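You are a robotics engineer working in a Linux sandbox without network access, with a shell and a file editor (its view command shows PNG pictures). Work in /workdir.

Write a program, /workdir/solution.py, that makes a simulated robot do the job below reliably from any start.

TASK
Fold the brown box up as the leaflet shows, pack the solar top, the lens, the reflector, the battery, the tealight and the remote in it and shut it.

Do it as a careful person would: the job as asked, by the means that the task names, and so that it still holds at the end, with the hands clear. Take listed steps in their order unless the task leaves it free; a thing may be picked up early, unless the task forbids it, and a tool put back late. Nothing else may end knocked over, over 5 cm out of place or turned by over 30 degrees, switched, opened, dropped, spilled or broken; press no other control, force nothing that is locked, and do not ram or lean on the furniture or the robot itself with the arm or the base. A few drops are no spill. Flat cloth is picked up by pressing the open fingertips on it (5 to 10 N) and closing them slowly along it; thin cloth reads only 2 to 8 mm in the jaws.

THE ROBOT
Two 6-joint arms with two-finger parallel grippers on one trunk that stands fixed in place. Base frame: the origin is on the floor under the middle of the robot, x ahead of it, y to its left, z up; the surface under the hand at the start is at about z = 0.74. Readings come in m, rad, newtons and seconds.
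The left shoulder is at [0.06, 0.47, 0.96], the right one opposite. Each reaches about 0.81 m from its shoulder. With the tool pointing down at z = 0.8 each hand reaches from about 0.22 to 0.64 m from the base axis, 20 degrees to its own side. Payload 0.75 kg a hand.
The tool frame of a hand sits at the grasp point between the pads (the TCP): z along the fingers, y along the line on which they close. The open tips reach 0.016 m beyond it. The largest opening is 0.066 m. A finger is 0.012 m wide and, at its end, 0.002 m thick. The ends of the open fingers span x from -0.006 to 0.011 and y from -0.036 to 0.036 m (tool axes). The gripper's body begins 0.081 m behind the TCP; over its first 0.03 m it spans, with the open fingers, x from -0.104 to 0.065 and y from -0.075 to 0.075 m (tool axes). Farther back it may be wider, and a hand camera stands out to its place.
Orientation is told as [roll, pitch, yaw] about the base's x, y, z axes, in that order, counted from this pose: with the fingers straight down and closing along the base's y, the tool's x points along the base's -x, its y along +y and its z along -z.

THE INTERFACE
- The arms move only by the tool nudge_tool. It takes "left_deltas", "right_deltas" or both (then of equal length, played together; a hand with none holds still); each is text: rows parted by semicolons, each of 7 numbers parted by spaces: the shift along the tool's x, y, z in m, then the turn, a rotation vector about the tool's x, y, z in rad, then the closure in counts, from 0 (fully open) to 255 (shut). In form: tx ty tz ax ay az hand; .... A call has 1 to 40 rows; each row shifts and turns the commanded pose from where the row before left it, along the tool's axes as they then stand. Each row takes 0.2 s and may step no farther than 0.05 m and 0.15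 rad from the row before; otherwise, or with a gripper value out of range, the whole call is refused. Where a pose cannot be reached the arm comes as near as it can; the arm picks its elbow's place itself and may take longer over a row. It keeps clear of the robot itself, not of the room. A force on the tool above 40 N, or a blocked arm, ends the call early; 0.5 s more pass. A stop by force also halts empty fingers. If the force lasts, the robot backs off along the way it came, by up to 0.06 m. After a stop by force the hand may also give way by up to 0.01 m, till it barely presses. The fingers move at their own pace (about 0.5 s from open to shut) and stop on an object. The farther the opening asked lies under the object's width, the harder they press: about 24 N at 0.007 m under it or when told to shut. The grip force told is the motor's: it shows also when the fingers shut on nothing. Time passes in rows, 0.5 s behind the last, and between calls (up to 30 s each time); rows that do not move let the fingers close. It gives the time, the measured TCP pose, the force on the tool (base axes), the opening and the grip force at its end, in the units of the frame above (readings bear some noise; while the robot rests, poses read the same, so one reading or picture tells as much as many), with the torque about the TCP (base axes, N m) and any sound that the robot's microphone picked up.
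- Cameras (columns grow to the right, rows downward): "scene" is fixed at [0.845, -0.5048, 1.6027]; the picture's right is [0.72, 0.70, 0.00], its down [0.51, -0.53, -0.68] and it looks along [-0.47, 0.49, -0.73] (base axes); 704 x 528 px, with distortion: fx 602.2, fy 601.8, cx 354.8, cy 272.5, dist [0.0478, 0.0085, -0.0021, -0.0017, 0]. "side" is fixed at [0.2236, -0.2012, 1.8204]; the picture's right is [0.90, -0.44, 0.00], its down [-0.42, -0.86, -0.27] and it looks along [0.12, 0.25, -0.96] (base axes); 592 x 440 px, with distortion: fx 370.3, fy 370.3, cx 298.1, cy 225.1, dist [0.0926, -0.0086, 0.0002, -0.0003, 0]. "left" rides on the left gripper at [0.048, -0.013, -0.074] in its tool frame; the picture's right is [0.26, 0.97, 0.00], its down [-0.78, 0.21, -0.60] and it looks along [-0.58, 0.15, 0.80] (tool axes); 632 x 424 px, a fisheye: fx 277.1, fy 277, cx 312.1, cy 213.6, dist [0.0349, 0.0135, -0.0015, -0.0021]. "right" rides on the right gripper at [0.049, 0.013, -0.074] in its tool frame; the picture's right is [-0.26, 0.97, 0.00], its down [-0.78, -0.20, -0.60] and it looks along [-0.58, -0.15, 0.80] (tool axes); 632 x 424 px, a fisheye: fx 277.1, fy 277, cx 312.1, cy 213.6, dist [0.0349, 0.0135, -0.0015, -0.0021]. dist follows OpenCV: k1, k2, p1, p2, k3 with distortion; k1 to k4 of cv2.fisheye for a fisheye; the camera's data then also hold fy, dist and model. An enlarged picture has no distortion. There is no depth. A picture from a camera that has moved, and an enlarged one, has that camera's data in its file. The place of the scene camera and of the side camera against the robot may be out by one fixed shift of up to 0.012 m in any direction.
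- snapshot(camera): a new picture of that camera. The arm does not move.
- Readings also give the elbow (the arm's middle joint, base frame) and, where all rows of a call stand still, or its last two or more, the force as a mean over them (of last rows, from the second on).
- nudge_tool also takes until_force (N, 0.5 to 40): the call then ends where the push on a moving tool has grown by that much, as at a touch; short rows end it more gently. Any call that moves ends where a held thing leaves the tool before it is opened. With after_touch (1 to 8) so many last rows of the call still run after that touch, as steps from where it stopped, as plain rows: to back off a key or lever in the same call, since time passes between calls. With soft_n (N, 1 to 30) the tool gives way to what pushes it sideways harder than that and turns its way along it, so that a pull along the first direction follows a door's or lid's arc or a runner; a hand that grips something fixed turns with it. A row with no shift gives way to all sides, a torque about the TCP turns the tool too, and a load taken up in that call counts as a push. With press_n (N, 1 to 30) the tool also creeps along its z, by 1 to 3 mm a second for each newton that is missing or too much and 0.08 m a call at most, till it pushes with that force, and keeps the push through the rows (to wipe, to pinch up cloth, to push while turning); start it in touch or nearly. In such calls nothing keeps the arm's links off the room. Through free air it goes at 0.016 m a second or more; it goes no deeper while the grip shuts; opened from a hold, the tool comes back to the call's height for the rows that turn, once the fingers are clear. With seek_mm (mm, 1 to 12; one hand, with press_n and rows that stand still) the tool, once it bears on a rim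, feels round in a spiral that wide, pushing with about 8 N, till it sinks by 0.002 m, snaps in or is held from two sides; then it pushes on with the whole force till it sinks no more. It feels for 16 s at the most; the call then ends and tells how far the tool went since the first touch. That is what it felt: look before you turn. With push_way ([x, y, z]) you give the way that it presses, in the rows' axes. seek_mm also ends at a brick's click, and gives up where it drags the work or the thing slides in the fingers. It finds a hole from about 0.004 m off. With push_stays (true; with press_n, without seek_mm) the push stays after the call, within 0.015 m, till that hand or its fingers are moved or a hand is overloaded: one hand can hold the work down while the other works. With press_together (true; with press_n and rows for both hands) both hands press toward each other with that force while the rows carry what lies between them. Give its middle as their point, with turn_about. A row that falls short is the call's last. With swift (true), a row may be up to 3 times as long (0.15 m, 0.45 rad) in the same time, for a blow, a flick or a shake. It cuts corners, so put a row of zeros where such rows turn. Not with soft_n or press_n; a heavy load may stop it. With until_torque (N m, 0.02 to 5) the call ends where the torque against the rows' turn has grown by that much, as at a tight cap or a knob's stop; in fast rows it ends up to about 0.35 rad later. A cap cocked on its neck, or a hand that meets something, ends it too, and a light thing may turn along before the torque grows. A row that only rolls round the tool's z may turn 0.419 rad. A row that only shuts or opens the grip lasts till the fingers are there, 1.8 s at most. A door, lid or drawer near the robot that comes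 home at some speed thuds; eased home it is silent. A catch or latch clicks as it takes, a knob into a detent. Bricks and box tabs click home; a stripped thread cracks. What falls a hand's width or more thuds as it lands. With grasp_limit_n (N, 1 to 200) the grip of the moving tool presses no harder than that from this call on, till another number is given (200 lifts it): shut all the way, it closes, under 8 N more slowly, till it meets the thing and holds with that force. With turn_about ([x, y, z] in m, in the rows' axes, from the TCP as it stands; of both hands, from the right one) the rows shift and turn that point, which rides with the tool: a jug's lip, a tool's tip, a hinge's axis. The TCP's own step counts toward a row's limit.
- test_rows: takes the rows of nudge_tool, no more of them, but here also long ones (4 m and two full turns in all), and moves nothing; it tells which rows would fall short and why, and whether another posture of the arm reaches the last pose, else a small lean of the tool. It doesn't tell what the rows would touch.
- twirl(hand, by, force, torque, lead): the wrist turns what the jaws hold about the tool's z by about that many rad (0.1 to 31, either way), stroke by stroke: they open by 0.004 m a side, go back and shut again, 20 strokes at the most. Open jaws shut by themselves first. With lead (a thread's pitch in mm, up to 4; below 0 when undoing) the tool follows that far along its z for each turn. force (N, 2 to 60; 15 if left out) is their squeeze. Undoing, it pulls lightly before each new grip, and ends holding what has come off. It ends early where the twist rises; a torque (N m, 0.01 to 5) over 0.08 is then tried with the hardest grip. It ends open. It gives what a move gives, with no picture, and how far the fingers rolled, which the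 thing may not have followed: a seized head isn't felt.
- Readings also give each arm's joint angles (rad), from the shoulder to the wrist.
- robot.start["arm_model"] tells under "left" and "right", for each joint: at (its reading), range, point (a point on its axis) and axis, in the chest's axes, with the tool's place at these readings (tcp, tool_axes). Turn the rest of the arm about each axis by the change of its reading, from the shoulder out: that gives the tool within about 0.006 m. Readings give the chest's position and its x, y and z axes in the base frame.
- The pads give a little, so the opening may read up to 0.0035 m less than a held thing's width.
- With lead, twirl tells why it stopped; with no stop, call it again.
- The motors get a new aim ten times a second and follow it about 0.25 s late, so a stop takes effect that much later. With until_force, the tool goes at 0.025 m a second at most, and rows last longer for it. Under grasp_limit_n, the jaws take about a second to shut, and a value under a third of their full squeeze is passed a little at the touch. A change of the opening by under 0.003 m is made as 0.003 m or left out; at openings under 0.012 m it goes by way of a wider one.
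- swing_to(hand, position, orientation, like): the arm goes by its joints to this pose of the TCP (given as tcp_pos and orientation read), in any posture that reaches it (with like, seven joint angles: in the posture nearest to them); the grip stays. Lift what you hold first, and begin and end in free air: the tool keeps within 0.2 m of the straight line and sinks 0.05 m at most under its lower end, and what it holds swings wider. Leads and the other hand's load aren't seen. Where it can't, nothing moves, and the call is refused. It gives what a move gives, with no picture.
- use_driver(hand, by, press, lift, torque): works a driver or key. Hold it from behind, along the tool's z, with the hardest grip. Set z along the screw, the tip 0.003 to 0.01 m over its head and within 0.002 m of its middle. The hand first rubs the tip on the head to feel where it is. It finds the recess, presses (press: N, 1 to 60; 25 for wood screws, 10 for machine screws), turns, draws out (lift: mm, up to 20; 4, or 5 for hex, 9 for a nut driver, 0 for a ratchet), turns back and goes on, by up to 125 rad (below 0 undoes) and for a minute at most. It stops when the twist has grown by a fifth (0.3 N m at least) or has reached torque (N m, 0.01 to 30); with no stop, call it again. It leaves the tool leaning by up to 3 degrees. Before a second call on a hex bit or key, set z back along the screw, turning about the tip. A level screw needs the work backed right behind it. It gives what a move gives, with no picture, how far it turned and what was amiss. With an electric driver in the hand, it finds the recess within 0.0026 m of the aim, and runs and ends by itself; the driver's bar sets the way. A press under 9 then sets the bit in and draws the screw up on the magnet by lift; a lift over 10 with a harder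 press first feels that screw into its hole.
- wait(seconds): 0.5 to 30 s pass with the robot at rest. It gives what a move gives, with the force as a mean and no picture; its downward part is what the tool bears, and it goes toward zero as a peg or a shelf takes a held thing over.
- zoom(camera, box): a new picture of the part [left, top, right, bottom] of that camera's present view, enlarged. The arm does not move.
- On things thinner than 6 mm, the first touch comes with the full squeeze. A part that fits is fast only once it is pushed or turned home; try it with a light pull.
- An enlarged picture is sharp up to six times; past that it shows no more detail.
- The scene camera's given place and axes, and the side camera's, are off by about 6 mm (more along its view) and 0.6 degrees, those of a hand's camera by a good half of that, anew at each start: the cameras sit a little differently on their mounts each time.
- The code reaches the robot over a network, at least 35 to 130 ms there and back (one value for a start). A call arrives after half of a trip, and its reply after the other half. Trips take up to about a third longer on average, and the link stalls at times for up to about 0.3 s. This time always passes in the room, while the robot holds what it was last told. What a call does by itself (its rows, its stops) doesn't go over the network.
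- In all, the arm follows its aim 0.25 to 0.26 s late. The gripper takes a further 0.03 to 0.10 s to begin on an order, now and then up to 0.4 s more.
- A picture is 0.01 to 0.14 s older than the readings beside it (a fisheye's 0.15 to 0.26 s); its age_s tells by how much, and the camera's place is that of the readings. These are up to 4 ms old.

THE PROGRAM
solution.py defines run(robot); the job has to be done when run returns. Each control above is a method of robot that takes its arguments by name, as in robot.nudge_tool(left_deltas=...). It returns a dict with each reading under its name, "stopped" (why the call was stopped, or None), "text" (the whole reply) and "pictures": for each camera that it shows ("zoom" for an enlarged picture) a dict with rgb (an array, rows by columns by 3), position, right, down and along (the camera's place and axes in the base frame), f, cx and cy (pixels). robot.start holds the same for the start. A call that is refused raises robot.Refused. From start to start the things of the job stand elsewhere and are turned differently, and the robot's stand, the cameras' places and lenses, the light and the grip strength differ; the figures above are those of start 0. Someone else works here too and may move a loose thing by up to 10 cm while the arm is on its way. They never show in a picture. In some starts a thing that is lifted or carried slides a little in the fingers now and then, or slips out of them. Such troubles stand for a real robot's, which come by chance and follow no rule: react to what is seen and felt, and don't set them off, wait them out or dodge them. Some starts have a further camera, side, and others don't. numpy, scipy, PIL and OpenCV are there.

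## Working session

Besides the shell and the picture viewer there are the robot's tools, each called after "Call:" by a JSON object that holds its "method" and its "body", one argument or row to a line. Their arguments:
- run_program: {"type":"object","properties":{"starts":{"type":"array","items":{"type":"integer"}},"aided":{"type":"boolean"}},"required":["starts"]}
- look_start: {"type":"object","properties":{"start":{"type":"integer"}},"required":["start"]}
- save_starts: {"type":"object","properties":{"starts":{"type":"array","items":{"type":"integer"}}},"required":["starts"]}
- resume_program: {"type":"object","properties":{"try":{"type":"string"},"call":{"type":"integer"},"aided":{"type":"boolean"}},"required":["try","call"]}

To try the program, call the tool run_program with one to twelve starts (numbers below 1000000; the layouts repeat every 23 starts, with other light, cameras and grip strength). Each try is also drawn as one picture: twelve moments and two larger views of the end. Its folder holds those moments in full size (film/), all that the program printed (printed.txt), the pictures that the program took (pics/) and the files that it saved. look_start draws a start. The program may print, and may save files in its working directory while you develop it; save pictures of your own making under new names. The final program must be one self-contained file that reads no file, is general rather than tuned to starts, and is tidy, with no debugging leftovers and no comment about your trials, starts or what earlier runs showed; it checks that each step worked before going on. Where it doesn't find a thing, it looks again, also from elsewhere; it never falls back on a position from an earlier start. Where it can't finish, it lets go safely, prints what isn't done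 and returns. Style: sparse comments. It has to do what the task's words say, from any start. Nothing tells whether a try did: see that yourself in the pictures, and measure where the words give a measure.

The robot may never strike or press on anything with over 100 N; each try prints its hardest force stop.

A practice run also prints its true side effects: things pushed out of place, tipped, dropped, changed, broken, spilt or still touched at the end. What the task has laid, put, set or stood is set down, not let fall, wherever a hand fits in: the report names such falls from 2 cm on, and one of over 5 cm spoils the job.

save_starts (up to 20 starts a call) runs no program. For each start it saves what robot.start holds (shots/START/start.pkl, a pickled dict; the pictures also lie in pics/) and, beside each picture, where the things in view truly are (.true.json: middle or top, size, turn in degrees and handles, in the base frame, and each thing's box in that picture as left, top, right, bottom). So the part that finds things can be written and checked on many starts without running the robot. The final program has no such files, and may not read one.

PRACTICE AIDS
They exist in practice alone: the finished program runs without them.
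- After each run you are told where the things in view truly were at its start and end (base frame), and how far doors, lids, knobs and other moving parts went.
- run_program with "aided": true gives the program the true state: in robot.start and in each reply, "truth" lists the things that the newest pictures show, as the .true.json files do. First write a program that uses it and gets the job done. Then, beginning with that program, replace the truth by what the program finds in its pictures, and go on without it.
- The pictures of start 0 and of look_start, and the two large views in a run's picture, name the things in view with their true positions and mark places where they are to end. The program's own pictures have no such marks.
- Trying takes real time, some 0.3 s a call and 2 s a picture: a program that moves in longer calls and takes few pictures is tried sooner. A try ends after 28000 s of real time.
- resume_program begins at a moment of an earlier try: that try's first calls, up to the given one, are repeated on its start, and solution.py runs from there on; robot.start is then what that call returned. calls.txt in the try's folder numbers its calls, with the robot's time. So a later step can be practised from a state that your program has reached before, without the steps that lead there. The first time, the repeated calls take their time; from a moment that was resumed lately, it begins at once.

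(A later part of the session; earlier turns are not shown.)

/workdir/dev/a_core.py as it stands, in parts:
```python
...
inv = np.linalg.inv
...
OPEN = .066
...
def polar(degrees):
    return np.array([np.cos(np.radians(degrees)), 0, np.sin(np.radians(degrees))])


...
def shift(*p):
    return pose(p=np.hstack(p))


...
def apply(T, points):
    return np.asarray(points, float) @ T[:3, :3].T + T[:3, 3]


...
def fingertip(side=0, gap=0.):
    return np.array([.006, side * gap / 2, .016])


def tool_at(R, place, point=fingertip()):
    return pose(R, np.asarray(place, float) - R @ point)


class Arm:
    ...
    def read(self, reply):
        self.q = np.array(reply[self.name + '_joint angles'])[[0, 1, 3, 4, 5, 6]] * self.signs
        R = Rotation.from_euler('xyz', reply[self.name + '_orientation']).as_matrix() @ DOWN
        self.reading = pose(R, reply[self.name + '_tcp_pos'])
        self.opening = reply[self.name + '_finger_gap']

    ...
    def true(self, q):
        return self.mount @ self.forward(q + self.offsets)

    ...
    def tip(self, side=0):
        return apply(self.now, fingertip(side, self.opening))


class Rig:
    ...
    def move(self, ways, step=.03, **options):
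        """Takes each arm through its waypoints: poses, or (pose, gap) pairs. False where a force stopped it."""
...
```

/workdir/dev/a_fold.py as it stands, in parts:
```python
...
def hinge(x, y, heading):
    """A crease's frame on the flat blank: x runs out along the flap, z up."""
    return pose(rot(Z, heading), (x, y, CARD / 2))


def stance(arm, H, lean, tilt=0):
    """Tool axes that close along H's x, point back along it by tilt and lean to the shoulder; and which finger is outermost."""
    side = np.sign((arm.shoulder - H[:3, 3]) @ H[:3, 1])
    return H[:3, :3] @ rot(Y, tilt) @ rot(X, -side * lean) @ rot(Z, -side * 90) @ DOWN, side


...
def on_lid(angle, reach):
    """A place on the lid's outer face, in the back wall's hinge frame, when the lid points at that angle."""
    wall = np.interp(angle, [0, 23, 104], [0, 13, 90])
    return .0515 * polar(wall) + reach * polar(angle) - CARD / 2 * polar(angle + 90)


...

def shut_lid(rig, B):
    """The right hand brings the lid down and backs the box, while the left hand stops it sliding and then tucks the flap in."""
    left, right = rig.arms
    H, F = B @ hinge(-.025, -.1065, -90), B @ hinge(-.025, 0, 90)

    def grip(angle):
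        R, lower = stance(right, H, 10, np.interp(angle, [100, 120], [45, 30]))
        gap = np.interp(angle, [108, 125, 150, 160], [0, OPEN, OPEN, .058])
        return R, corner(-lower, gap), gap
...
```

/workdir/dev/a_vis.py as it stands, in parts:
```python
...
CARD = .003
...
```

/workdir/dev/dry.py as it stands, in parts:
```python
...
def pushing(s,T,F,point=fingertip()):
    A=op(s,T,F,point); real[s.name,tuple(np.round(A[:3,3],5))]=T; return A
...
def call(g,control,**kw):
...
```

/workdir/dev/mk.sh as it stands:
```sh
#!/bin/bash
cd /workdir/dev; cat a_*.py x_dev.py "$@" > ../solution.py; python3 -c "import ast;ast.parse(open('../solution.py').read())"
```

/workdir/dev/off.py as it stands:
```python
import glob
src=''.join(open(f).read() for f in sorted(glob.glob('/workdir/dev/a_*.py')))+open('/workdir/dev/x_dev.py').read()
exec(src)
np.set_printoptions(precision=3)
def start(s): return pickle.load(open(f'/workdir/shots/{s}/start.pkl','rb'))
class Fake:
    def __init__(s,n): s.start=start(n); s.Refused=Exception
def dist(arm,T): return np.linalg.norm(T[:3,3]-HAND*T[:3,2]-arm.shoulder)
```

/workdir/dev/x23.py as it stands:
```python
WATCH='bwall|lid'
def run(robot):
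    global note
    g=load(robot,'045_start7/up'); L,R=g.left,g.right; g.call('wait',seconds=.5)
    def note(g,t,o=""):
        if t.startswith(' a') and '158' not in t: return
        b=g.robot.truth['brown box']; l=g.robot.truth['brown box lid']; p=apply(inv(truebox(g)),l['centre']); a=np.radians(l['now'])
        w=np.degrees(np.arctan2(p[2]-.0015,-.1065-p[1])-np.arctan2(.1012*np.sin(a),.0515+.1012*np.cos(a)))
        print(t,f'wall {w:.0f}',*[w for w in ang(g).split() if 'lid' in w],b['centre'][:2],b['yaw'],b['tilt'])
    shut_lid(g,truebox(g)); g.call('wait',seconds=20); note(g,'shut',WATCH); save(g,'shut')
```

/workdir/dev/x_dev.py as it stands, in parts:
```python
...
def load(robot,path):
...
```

Call:
{"method": "resume_program", "body": {
  "try": "041_start7",
  "call": 562,
  "aided": true
}}

```text
start 7: the program ran to its end; ended at 1126 s after 77 calls; force stops 0; side effects: spares box lid is still touched; picture: runs/047_start7/film.png
truly, at the start (base frame, m): brown box middle [0.462, -0.051, 0.741], turned -179.0 degrees; solar top middle [0.328, 0.237, 0.75], turned 12.0 degrees; brown box inside top [0.462, -0.053, 0.743], turned -179.0 degrees; lens middle [0.311, 0.319, 0.751], turned 13.0 degrees; reflector middle [0.423, 0.219, 0.752], turned 0.0 degrees; battery middle [0.46, 0.361, 0.748], turned 7.0 degrees; tealight middle [0.532, 0.234, 0.753], turned 45.0 degrees; remote middle [0.632, 0.242, 0.748], turned 14.0 degrees; brown box right front ear middle [0.332, 0.079, 0.741], turned to -0.0 degrees (shut 90.0, open 0.0); brown box right side middle [0.335, -0.054, 0.741], turned to 0.0 degrees (shut 90.0, open 0.0); brown box inner wall middle [0.458, 0.138, 0.741], turned to 0.0 degrees (shut 90.0, open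 0.0); brown box wall top middle [0.459, 0.11, 0.741], turned to -0.0 degrees (shut 90.0, open 0.0); brown box front wall middle [0.459, 0.081, 0.741], turned to -0.0 degrees (shut 90.0, open 0.0); brown box right back ear middle [0.337, -0.185, 0.741], turned to 0.0 degrees (shut 90.0, open 0.0); brown box left front ear middle [0.586, 0.084, 0.741], turned to -0.0 degrees (shut 90.0, open 0.0); brown box back wall middle [0.464, -0.184, 0.741], turned to -0.0 degrees (shut 90.0, open 0.0)
truly, at the end (base frame, m): brown box middle [0.414, 0.163, 0.741], turned -176.0 degrees; lens middle [0.376, 0.106, 0.754], turned 19.0 degrees; reflector middle [0.452, 0.164, 0.755], turned 4.0 degrees; battery middle [0.373, 0.165, 0.751], turned -86.0 degrees; tealight middle [0.368, 0.223, 0.756], turned 19.0 degrees; remote middle [0.452, 0.228, 0.751], turned -86.0 degrees; brown box lid middle [0.422, 0.063, 0.88], turned to 52.3 degrees (shut 90.0, open 0.0); brown box right lid wing middle [0.327, 0.076, 0.877], turned to 101.6 degrees (shut 90.0, open 0.0); brown box right back ear middle [0.349, 0.054, 0.767], turned to 88.7 degrees (shut 90.0, open 0.0); brown box back wall middle [0.423, 0.043, 0.763], turned to 57.3 degrees (shut 90.0, open 0.0); brown box lid flap middle [0.417, 0.118, 0.978], turned to 63.3 degrees (shut 90.0, open 0.0); brown box left lid wing middle [0.515, 0.091, 0.877], turned to 94.8 degrees (shut 90.0, open 0.0); brown box wall top middle [0.406, 0.266, 0.793], turned to 85.4 degrees (shut 90.0, open 0.0); brown box right side middle [0.312, 0.155, 0.767], turned to 89.5 degrees (shut 90.0, open 0.0); brown box front wall middle [0.406, 0.27, 0.767], turned to 89.5 degrees (shut 90.0, open 0.0); brown box inner wall middle [0.406, 0.263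, 0.768], turned to 93.7 degrees (shut 90.0, open 0.0)
truly, parts that move: brown box right front ear turns from 90 (shut) to 0 (open) degrees: -0 at the start, -0 to -0 on the way, -0 at the end; brown box right side turns from 90 (shut) to 0 (open) degrees: 0 at the start, 0 to 89.6 on the way, 89.5 at the end; brown box inner wall turns from 90 (shut) to 0 (open) degrees: 0 at the start, 0 to 93.9 on the way, 93.7 at the end; brown box wall top turns from 90 (shut) to 0 (open) degrees: -0 at the start, -0 to 89 on the way, 85.4 at the end; brown box front wall turns from 90 (shut) to 0 (open) degrees: -0 at the start, -0 to 89.5 on the way, 89.5 at the end; brown box right back ear turns from 90 (shut) to 0 (open) degrees: 0 at the start, 0 to 90.1 on the way, 88.7 at the end; brown box left front ear turns from 90 (shut) to 0 (open) degrees: -0 at the start, -0 to -0 on the way, -0 at the end; brown box back wall turns from 90 (shut) to 0 (open) degrees: -0 at the start, -0.1 to 90.5 on the way, 57.3 at the end
 tilted wall 19 lid=-4.0 Nlidwing=102.0 Flidwing=94.9 [0.401, 0.181] -179.0 11
 lowered wall 2 Nlidwing=102.0 Flidwing=94.9 [0.403, 0.178] -179.0 0
back wall -0 Nlidwing=102.0 Flidwing=94.9 lidflap=64.9 [0.403, 0.179] -179.0 0
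back wall -0 Nlidwing=102.0 Flidwing=94.9 lidflap=58.4 [0.403, 0.179] -179.0 0
flap wall -0 Nlidwing=102.0 Flidwing=94.9 lidflap=58.4 [0.403, 0.18] -179.0 0
saved flap call 596
 tilted wall 25 lid=-1.6 Nlidwing=101.9 Flidwing=94.9 lidflap=58.4 [0.405, 0.181] -179.0 13
 lowered wall 10 lid=3.5 Nlidwing=101.9 Flidwing=94.9 lidflap=59.0 [0.407, 0.179] -178.0 0
 lid 60.0 wall 48 lid=12.9 Nlidwing=101.9 Flidwing=94.9 lidflap=58.4 [0.408, 0.179] -178.0 0
 lid 115.0 wall 91 lid=24.5 Nlidwing=101.9 Flidwing=94.9 lidflap=58.4 [0.408, 0.179] -178.0 0
up wall 45 lid=10.5 Nlidwing=101.9 Flidwing=94.9 lidflap=58.3 [0.408, 0.179] -178.0 0
saved up call 611
 a 159 e [ 2.1 -4.1] wall 90 lid=68.7 Nlidwing=101.8 lidflap=58.2 [0.409, 0.178] -178.0 0
 a 159 e [ 2.1 -3. ] wall 91 lid=68.4 Nlidwing=101.8 lidflap=58.2 [0.409, 0.178] -178.0 0
 t 20 62 [ 0.1 -2.5] [ 0.5 -6.3] wall 90 lid=68.1 Nlidwing=101.8 lidflap=69.7 [0.41, 0.179] -178.0 0
 t 20 74 [-1.4 -0.7] [-2.6 -3.8] wall 87 lid=70.5 Nlidwing=101.8 lidflap=74.6 [0.409, 0.177] -178.0 0
 t 19.5 86 [-1.4 -0.8] [-3.3 -3.1] wall 87 lid=72.0 Nlidwing=101.8 lidflap=81.0 [0.408, 0.176] -177.0 0
 t 18.5 96 [-3.8  1.3] [-2.8 -2.3] wall 87 lid=71.9 Nlidwing=101.8 lidflap=92.6 [0.407, 0.176] -177.0 0
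 t 17.5 104 [-3.6  1.7] [-1.8 -1.8] wall 87 lid=70.9 Nlidwing=101.8 lidflap=100.3 [0.407, 0.177] -177.0 0
 t 16.5 105 [-3.1  1. ] [-2.5 -0.2] wall 89 lid=68.4 Nlidwing=101.8 lidflap=101.0 [0.407, 0.177] -177.0 0
 t 14 104 [-3.2  2. ] [-0.8  0.9] wall 90 lid=69.4 Nlidwing=101.8 lidflap=102.6 [0.408, 0.178] -178.0 0
 t 11 102 [-1.3  1. ] [-2.3  5. ] wall 91 lid=64.6 Nlidwing=101.7 lidflap=75.0 [0.408, 0.179] -178.0 0
 t 9 100 [-1.4  0.7] [-1.7  6.1] wall 90 lid=65.7 Nlidwing=101.7 lidflap=65.6 [0.408, 0.18] -178.0 0
 out wall 87 lid=72.2 Nlidwing=101.7 lidflap=26.5 [0.409, 0.179] -178.0 0
 pressed wall 87 lid=79.3 Nlidwing=101.7 lidflap=109.1 [0.411, 0.18] -177.0 0
 off wall 86 lid=79.9 Nlidwing=101.6 lidflap=108.5 [0.411, 0.18] -177.0 0
 free wall 58 lid=52.3 Nlidwing=101.6 Flidwing=94.8 lidflap=63.4 [0.414, 0.163] -176.0 0
shut wall 57 lid=52.3 Nlidwing=101.6 Flidwing=94.8 lidflap=63.3 [0.414, 0.163] -176.0 0
saved shut call 639
```

```bash
cd /workdir/dev
python3 - <<'E'
s=open('a_fold.py').read()
i=s.index("def shut_lid(rig, B):")
s=s[:i]+'''def span(arm, H, upper, lower, force=0 * X, lean=0):
    """The waypoint that has the fingertips at two places in H, pushing with that force."""
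    across = np.subtract(lower, upper)
    R, side = stance(arm, H, lean, np.degrees(np.arctan2(-across[2], across[0])))
    gap = min(np.linalg.norm(across), OPEN)
    return arm.pushing(tool_at(R, apply(H, upper), fingertip(-side, gap)), H[:3, :3] @ force), gap


def upper_tip(arm, H):
    return apply(inv(H), max(arm.tip(-1), arm.tip(1), key=lambda tip: tip[2]))


def shut_lid(rig, B):
    """The right hand brings the lid over and backs the box, while the left hand stops it sliding and then tucks the flap in."""
    left, right = rig.arms
    H, F = B @ hinge(-.025, -.1065, -90), B @ hinge(-.025, 0, 90)

    def place(angle):
        return on_lid(angle, np.interp(angle, [85, 100, 108], [.175, .09, .05]))

    def closer(angle, off=0 * X, push=0):
        force = polar(angle + 90) * np.interp(angle, [60, 85, 108, 115], [0, 1, 3.5, 7]) - push * X
        across = polar(np.interp(angle, [100, 120], [-45, -38])) * np.interp(angle, [108, 125], [1e-4, OPEN])
        if angle > 145:
            across = [.002, 0, .036] - place(angle)
        return span(right, H, place(angle) + off, place(angle) + across + off, force, 10)

    def backstop(y, z, push=0):
        return span(left, F, [y, 0, z], [y, 0, z] + 1e-4 * polar(-45), -push * X)

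    def on_top(rise):
        return [-.1065, 0, .0515] + .181 * polar(rise) + CARD / 2 * polar(rise + 90)

    def on_flap(rise, fold):
        return [-.1065, 0, .0515] + .2025 * polar(rise) + .028 * polar(rise - fold) + CARD / 2 * polar(rise - fold + 90)

    rig.move({left: [backstop(.135, .11)]})
    rig.move({left: [backstop(.12, .04), backstop(.111, .038)]}, step=.012)
    bias, angle = 0 * X, 65
    for goal in 85, 100, 110, 125, 135, 145, 153, 153:
        angles = np.linspace(angle, goal, 4)[1:]
        rig.move({right: [closer(a, bias) for a in angles],
                  left: [backstop(.11, .038, np.interp(a, [70, 115, 150], [0, 5, 0])) for a in angles]}, step=.008)
        angle = goal
        miss = upper_tip(right, H) - place(angle)
        bias = bias - .6 * miss
        note(rig, f' a {angle} e {1000*miss[[0,2]]}', WATCH)
    wide = .064 * X
    rig.move({left: [backstop(.17, .045), backstop(.17, .19), span(left, F, on_top(38), on_top(38) + wide)]}, step=.02)
    rig.move({left: [span(left, F, on_top(rise), on_top(rise) + wide, -Z) for rise in (28, 20)]}, step=.008)
    lead = on_top(20) - upper_tip(left, F)
    note(rig, f' caught {1000*lead}', WATCH)
    for rise, fold in (19, 55), (19, 72), (18, 87), (17, 98), (16, 104), (16, 104), (13, 103), (10, 101):
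        force = polar(rise - fold - 90) * np.interp(fold, [58, 104], [0, 8]) - 3 * Z
        rig.move({left: [span(left, F, on_top(rise) + lead, on_flap(rise, fold) + lead, force)], right: [closer(angle, bias, -force[0])]}, step=.005)
        slip, miss = upper_tip(left, F) - on_top(rise), upper_tip(right, H) - place(angle)
        lead, bias = lead - .6 * slip, bias - .6 * miss * X
        note(rig, f' t {rise} {fold} {1000*slip[[0,2]]} {1000*miss[[0,2]]} gap {1000*left.gap:.0f} {1000*left.opening:.0f}', WATCH)
    rig.move({left: [span(left, F, on_top(9) + lead, on_top(9) + lead + .056 * polar(-22), -3 * Z)], right: [closer(angle, bias)]}, step=.005)
    note(rig, ' out', WATCH)
    pressed = span(left, F, on_top(0), on_top(0) + .06 * polar(-22), -14 * Z)
    rig.move({left: [pressed], right: [closer(angle, bias, 2)]}, step=.004)
    note(rig, ' pressed', WATCH)
    rig.call('wait', seconds=10)
    rig.move({right: [closer(angle, .015 * X), closer(angle, .05 * X + .08 * Z)]}, step=.008)
    note(rig, ' off', WATCH)
    rig.move({left: [span(left, F, on_top(3), on_top(3) + .06 * polar(-22))]}, step=.004)
    note(rig, ' eased', WATCH)
    rig.move({left: [shift(0, .1, .15) @ left.goal]})
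    note(rig, ' free', WATCH)
'''
open('a_fold.py','w').write(s)
s=open('x23.py').read()
s=s.replace("045_start7/up","047_start7/up").replace("'158' not in t","'153' not in t")
open('x23.py','w').write(s)
E
sed 's/    global note//; /def note/,/print(t/d' x23.py > /tmp/d.py; python3 dry.py /tmp/d.py .408,.179,2; ./mk.sh x23.py
```

```text
shut 28 calls: hands=0.107 l.bodyz=0.048 l.fingerz=0.037 l.joint=0.747 l.leaflet=0.170 l.q4=0.532 l.reach=0.175 l.xmin=0.317 r.bodyz=0.071 r.fingerz=0.039 r.joint=0.340 r.leaflet=0.231 r.q4=0.415 r.reach=0.085 r.xmin=0.314
```

Call:
{"method": "resume_program", "body": {
  "try": "047_start7",
  "call": 611,
  "aided": true
}}

```text
start 7: the program ran to its end; ended at 1126 s after 28 calls; force stops 0; side effects: none; picture: runs/048_start7/film.png
truly, at the start (base frame, m): brown box middle [0.462, -0.051, 0.741], turned -179.0 degrees; solar top middle [0.328, 0.237, 0.75], turned 12.0 degrees; brown box inside top [0.462, -0.053, 0.743], turned -179.0 degrees; lens middle [0.311, 0.319, 0.751], turned 13.0 degrees; reflector middle [0.423, 0.219, 0.752], turned 0.0 degrees; battery middle [0.46, 0.361, 0.748], turned 7.0 degrees; tealight middle [0.532, 0.234, 0.753], turned 45.0 degrees; remote middle [0.632, 0.242, 0.748], turned 14.0 degrees; brown box right front ear middle [0.332, 0.079, 0.741], turned to -0.0 degrees (shut 90.0, open 0.0); brown box right side middle [0.335, -0.054, 0.741], turned to 0.0 degrees (shut 90.0, open 0.0); brown box inner wall middle [0.458, 0.138, 0.741], turned to 0.0 degrees (shut 90.0, open 0.0); brown box wall top middle [0.459, 0.11, 0.741], turned to -0.0 degrees (shut 90.0, open 0.0); brown box front wall middle [0.459, 0.081, 0.741], turned to -0.0 degrees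 (shut 90.0, open 0.0); brown box right back ear middle [0.337, -0.185, 0.741], turned to 0.0 degrees (shut 90.0, open 0.0); brown box left front ear middle [0.586, 0.084, 0.741], turned to -0.0 degrees (shut 90.0, open 0.0); brown box back wall middle [0.464, -0.184, 0.741], turned to -0.0 degrees (shut 90.0, open 0.0)
truly, at the end (base frame, m): brown box middle [0.408, 0.181, 0.741], turned -179.0 degrees; solar top middle [0.447, 0.126, 0.753], turned 1.0 degrees; brown box inside top [0.408, 0.179, 0.743], turned -179.0 degrees; reflector middle [0.446, 0.181, 0.755], turned 0.0 degrees; battery middle [0.367, 0.186, 0.751], turned -90.0 degrees; tealight middle [0.366, 0.243, 0.756], turned 15.0 degrees; remote middle [0.45, 0.243, 0.751], turned -89.0 degrees; brown box back wall middle [0.409, 0.073, 0.767], turned to 87.7 degrees (shut 90.0, open 0.0); brown box right back ear middle [0.336, 0.076, 0.767], turned to 89.5 degrees (shut 90.0, open 0.0); brown box left back ear middle [0.482, 0.079, 0.767], turned to 89.5 degrees (shut 90.0, open 0.0); brown box lid middle [0.408, 0.174, 0.789], turned to 94.2 degrees (shut 90.0, open 0.0); brown box right lid wing middle [0.315, 0.175, 0.769], turned to 101.2 degrees (shut 90.0, open 0.0); brown box wall top middle [0.406, 0.285, 0.793], turned to 85.4 degrees (shut 90.0, open 0.0); brown box right side middle [0.306, 0.179, 0.767], turned to 89.6 degrees (shut 90.0, open 0.0); brown box front wall middle [0.406, 0.288, 0.767], turned to 89.5 degrees (shut 90.0, open 0.0); brown box left lid wing middle [0.503, 0.178, 0.769], turned to 94.8 degrees (shut 90.0, open 0.0)
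truly, parts that move: brown box right front ear turns from 90 (shut) to 0 (open) degrees: -0 at the start, -0 to -0 on the way, -0 at the end; brown box right side turns from 90 (shut) to 0 (open) degrees: 0 at the start, 0 to 89.6 on the way, 89.6 at the end; brown box inner wall turns from 90 (shut) to 0 (open) degrees: 0 at the start, 0 to 93.9 on the way, 93.8 at the end; brown box wall top turns from 90 (shut) to 0 (open) degrees: -0 at the start, -0 to 87.9 on the way, 85.4 at the end; brown box front wall turns from 90 (shut) to 0 (open) degrees: -0 at the start, -0 to 90.5 on the way, 89.5 at the end; brown box right back ear turns from 90 (shut) to 0 (open) degrees: 0 at the start, 0 to 90.1 on the way, 89.5 at the end; brown box left front ear turns from 90 (shut) to 0 (open) degrees: -0 at the start, -0 to -0 on the way, -0 at the end; brown box back wall turns from 90 (shut) to 0 (open) degrees: -0 at the start, -0 to 90.5 on the way, 87.7 at the end
 a 153 e [ 1.1 -4.2] wall 91 lidflap=58.2 lid=64.4 [0.407, 0.177] -179.0 0
 a 153 e [ 0.7 -3.9] wall 91 lidflap=58.2 lid=64.8 [0.407, 0.177] -179.0 0
 caught [-0.7  1.7  0.7] wall 91 lidflap=58.2 lid=68.9 [0.408, 0.178] -179.0 0
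 t 19 55 [ 0.3 -1.8] [ 1.9 -4.4] gap 45 45 wall 91 lidflap=58.2 lid=70.4 [0.408, 0.178] -179.0 0
 t 19 72 [-0.3 -2.1] [-0.5 -3.8] gap 42 42 wall 90 lidflap=66.9 lid=72.4 [0.408, 0.177] -179.0 0
 t 18 87 [-2.1 -0.8] [-1.4 -2.1] gap 38 40 wall 89 lidflap=88.1 lid=72.8 [0.408, 0.18] -178.0 0
 t 17 98 [-2.   0.3] [-1.1 -1.9] gap 35 34 wall 88 lidflap=101.1 lid=74.6 [0.408, 0.181] -178.0 0
 t 16 104 [-2.6  1.4] [-0.4 -2. ] gap 33 34 wall 86 lidflap=103.0 lid=77.3 [0.408, 0.181] -179.0 0
 t 16 104 [-1.9  1.7] [-0.3 -2.1] gap 33 34 wall 86 lidflap=102.9 lid=77.4 [0.409, 0.181] -179.0 0
 t 13 103 [-0.7  1.3] [ 0.2 -3. ] gap 34 34 wall 87 lidflap=100.1 lid=80.1 [0.409, 0.18] -179.0 0
 t 10 101 [-0.4  0.3] [ 0.  -2.8] gap 34 34 wall 87 lidflap=98.4 lid=82.9 [0.408, 0.18] -179.0 0
 out wall 87 lidflap=91.0 lid=83.9 [0.408, 0.181] -179.0 0
 pressed wall 88 lidflap=85.5 lid=94.2 [0.408, 0.181] -179.0 0
 off wall 88 lidflap=85.6 lid=94.2 Nlidwing=101.2 [0.408, 0.181] -179.0 0
 eased wall 88 lidflap=85.6 lid=94.2 Nlidwing=101.2 [0.408, 0.181] -179.0 0
 free wall 88 lid=94.2 Nlidwing=101.2 [0.408, 0.181] -179.0 0
shut wall 88 lid=94.2 Nlidwing=101.2 [0.408, 0.181] -179.0 0
saved shut call 639
```

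View /workdir/runs/048_start7/film.png

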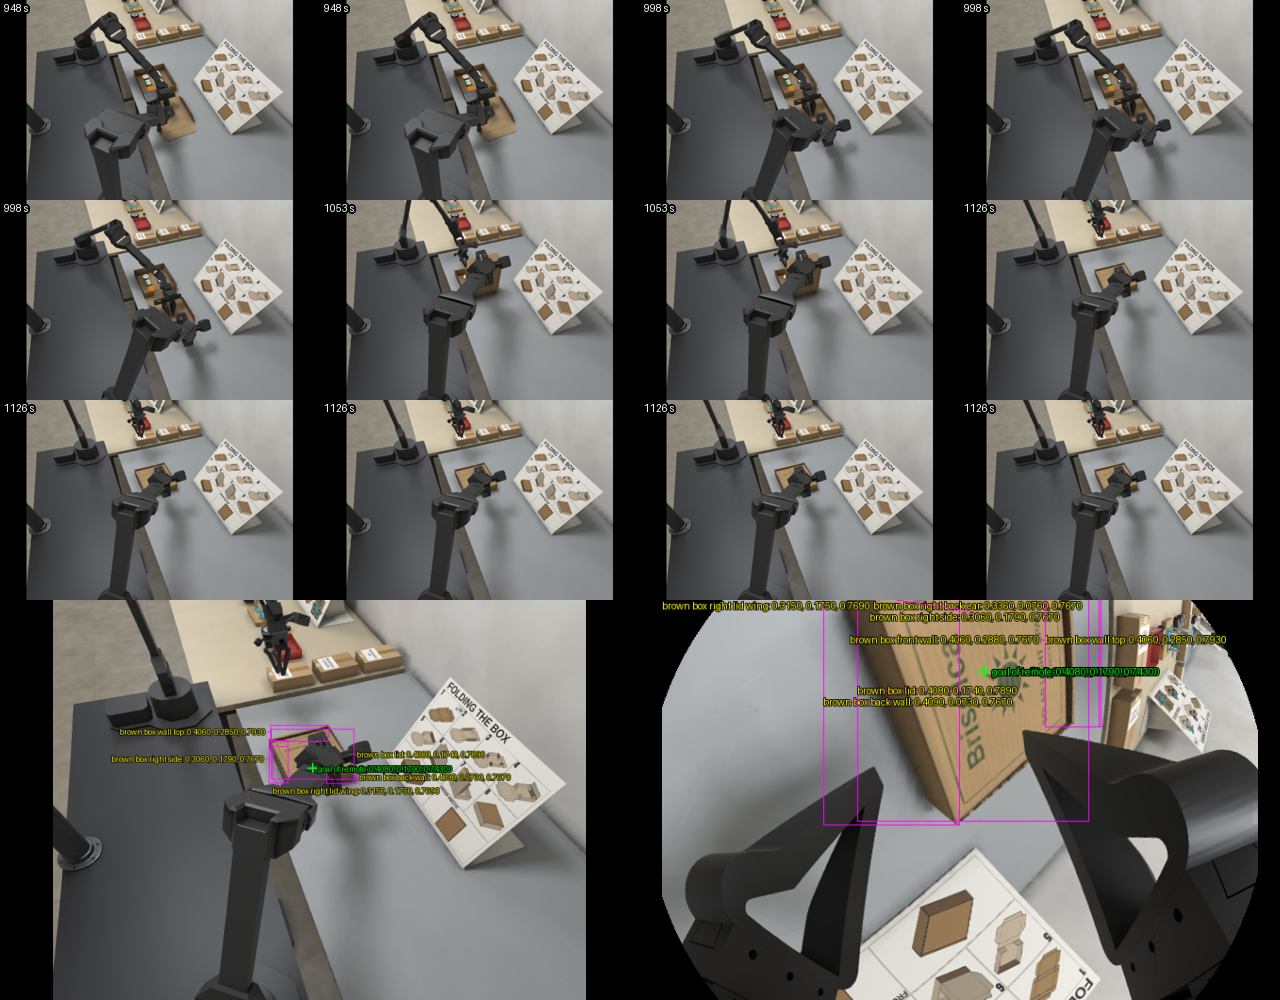

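```bash
cd /workdir
mkdir -p bak; cp dev/a_*.py bak/
```

```text
(no output)
```

```bash
cd /workdir; python3 - <<'E'
import pickle,json,glob,numpy as np,cv2
ims=[]
for s in range(23):
    d=pickle.load(open(f'shots/{s}/start.pkl','rb'))
    im=cv2.resize(d['pictures']['scene']['rgb'][...,::-1],(320,240),interpolation=cv2.INTER_AREA); cv2.putText(im,str(s),(3,18),0,.6,(0,255,255),2); ims.append(im)
    T={}
    for f in glob.glob(f'shots/{s}/pics/*.true.json'):
        j=json.load(open(f)); j=j if isinstance(j,list) else j.get('things',j)
        for t in j: T[t['name']]=t
    b=T.get('brown box'); lf=[t for n,t in T.items() if 'leaf' in n]
    print(s,b and (b['centre'],b['size'],b['yaw']),lf and (lf[0]['centre'],lf[0]['yaw']),np.round(d['pictures']['scene']['position'],2),'side' in d['pictures'],d['chest position'],np.round(d['left_tcp_pos'],2),np.round(d['right_tcp_pos'],2))
ims.append(ims[0]*0)
cv2.imwrite('/tmp/m.png',np.vstack([np.hstack(ims[i:i+6]) for i in range(0,24,6)]))
print(lf, d.keys())
E
```

```text
0 ([0.43, -0.061, 0.741], [0.203, 0.213, 0.003], 153.0) [] [ 0.84 -0.5   1.6 ] True [0.0002, 0.0002, 0.9599] [0.34 0.28 1.01] [ 0.29 -0.    0.99]
1 ([0.404, -0.033, 0.741], [0.203, 0.213, 0.003], 162.0) [] [-0.11  0.35  1.55] True [0.0002, 0.0, 0.9601] [0.35 0.33 1.02] [ 0.29 -0.02  1.06]
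2 ([0.413, -0.043, 0.741], [0.203, 0.213, 0.003], 154.0) [] [-0.11  0.39  1.6 ] True [0.0001, -0.0001, 0.9598] [0.41 0.42 0.98] [ 0.29 -0.01  1.  ]
3 ([0.403, -0.064, 0.741], [0.203, 0.213, 0.003], -177.0) [] [0.68 0.63 1.52] True [-0.0001, -0.0001, 0.96] [0.37 0.35 1.02] [ 0.29 -0.02  1.06]
4 ([0.381, -0.029, 0.741], [0.203, 0.213, 0.003], 173.0) [] [ 0.79 -0.61  1.54] True [0.0001, 0.0, 0.96] [0.35 0.3  0.99] [ 0.35 -0.02  0.99]
5 ([0.388, -0.116, 0.741], [0.203, 0.213, 0.003], 167.0) [] [ 0.72 -0.55  1.64] True [0.0002, 0.0001, 0.9599] [0.44 0.35 0.97] [0.29 0.   1.04]
6 ([0.434, -0.053, 0.741], [0.203, 0.213, 0.003], -154.0) [] [-0.22  0.47  1.34] True [0.0, 0.0, 0.96] [0.4  0.34 1.06] [0.29 0.01 1.04]
7 ([0.462, -0.051, 0.741], [0.203, 0.213, 0.003], -179.0) [] [ 0.15 -0.61  1.57] True [-0.0001, 0.0001, 0.9601] [0.39 0.31 0.99] [0.29 0.01 1.04]
8 ([0.41, -0.03, 0.741], [0.203, 0.213, 0.003], 165.0) [] [0.64 0.52 1.61] True [-0.0, -0.0001, 0.96] [0.28 0.39 1.06] [0.29 0.04 0.94]
9 ([0.409, -0.054, 0.741], [0.203, 0.213, 0.003], 161.0) [] [0.6  0.52 1.65] True [-0.0001, -0.0001, 0.9599] [0.35 0.4  1.07] [0.29 0.01 0.94]
10 ([0.476, -0.044, 0.741], [0.203, 0.213, 0.003], -173.0) [] [0.27 0.53 1.6 ] True [-0.0, -0.0001, 0.96] [0.31 0.35 1.02] [0.29 0.   0.94]
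11 ([0.449, -0.04, 0.741], [0.203, 0.213, 0.003], -160.0) [] [0.45 0.77 1.42] True [0.0001, -0.0001, 0.9599] [0.37 0.37 1.07] [ 0.29 -0.    1.06]
12 ([0.426, -0.06, 0.741], [0.203, 0.213, 0.003], -170.0) [] [ 0.19 -0.56  1.63] True [0.0001, -0.0, 0.9599] [0.42 0.36 1.01] [ 0.29 -0.03  1.05]
13 ([0.434, -0.043, 0.741], [0.203, 0.213, 0.003], -156.0) [] [0.72 0.57 1.52] True [-0.0001, -0.0001, 0.9601] [0.3  0.38 1.05] [0.29 0.03 0.98]
14 ([0.416, -0.064, 0.741], [0.203, 0.213, 0.003], 174.0) [] [0.72 0.5  1.59] True [0.0, 0.0, 0.96] [0.32 0.36 1.04] [0.29 0.02 0.94]
15 ([0.478, 0.006, 0.741], [0.203, 0.213, 0.003], 165.0) [] [0.84 0.29 1.6 ] True [0.0, 0.0001, 0.9599] [0.32 0.37 1.06] [ 0.35 -0.03  0.99]
16 ([0.466, -0.024, 0.741], [0.203, 0.213, 0.003], 172.0) [] [0.8  1.36 1.81] True [0.0003, -0.0, 0.9599] [0.32 0.48 1.02] [0.28 0.05 0.94]
17 ([0.39, -0.06, 0.741], [0.203, 0.213, 0.003], -154.0) [] [0.05 0.71 1.96] True [-0.0001, -0.0001, 0.9599] [0.37 0.47 1.02] [0.29 0.02 0.94]
18 ([0.394, -0.047, 0.741], [0.203, 0.213, 0.003], -164.0) [] [-0.23  0.85  2.16] True [0.0001, -0.0002, 0.9601] [0.37 0.39 1.06] [ 0.35 -0.03  1.  ]
19 ([0.385, -0.004, 0.741], [0.203, 0.213, 0.003], 150.0) [] [0.79 0.71 1.38] True [-0.0001, 0.0, 0.9599] [0.35 0.47 1.01] [0.29 0.01 0.94]
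20 ([0.433, -0.095, 0.741], [0.203, 0.213, 0.003], 167.0) [] [-0.25  0.44  1.38] True [-0.0001, 0.0, 0.9598] [0.39 0.41 1.  ] [0.29 0.   0.94]
21 ([0.412, -0.072, 0.741], [0.203, 0.213, 0.003], -167.0) [] [-0.25  0.41  1.41] True [-0.0, -0.0001, 0.96] [0.37 0.33 1.01] [ 0.29 -0.01  0.94]
22 ([0.4, -0.038, 0.741], [0.203, 0.213, 0.003], 157.0) [] [0.69 0.69 1.45] True [-0.0, 0.0001, 0.9601] [0.3  0.35 1.04] [0.29 0.02 0.98]
[] dict_keys(['stopped', 'text', 'clock', 'left_tcp_pos', 'left_orientation', 'left_ft_force', 'left_ft_torque', 'left_finger_gap', 'left_finger_force', 'left_joint angles', 'left_elbow', 'right_tcp_pos', 'right_orientation', 'right_ft_force', 'right_ft_torque', 'right_finger_gap', 'right_finger_force', 'right_joint angles', 'right_elbow', 'chest position', 'chest axes', 'pictures', 'arm_model'])
```

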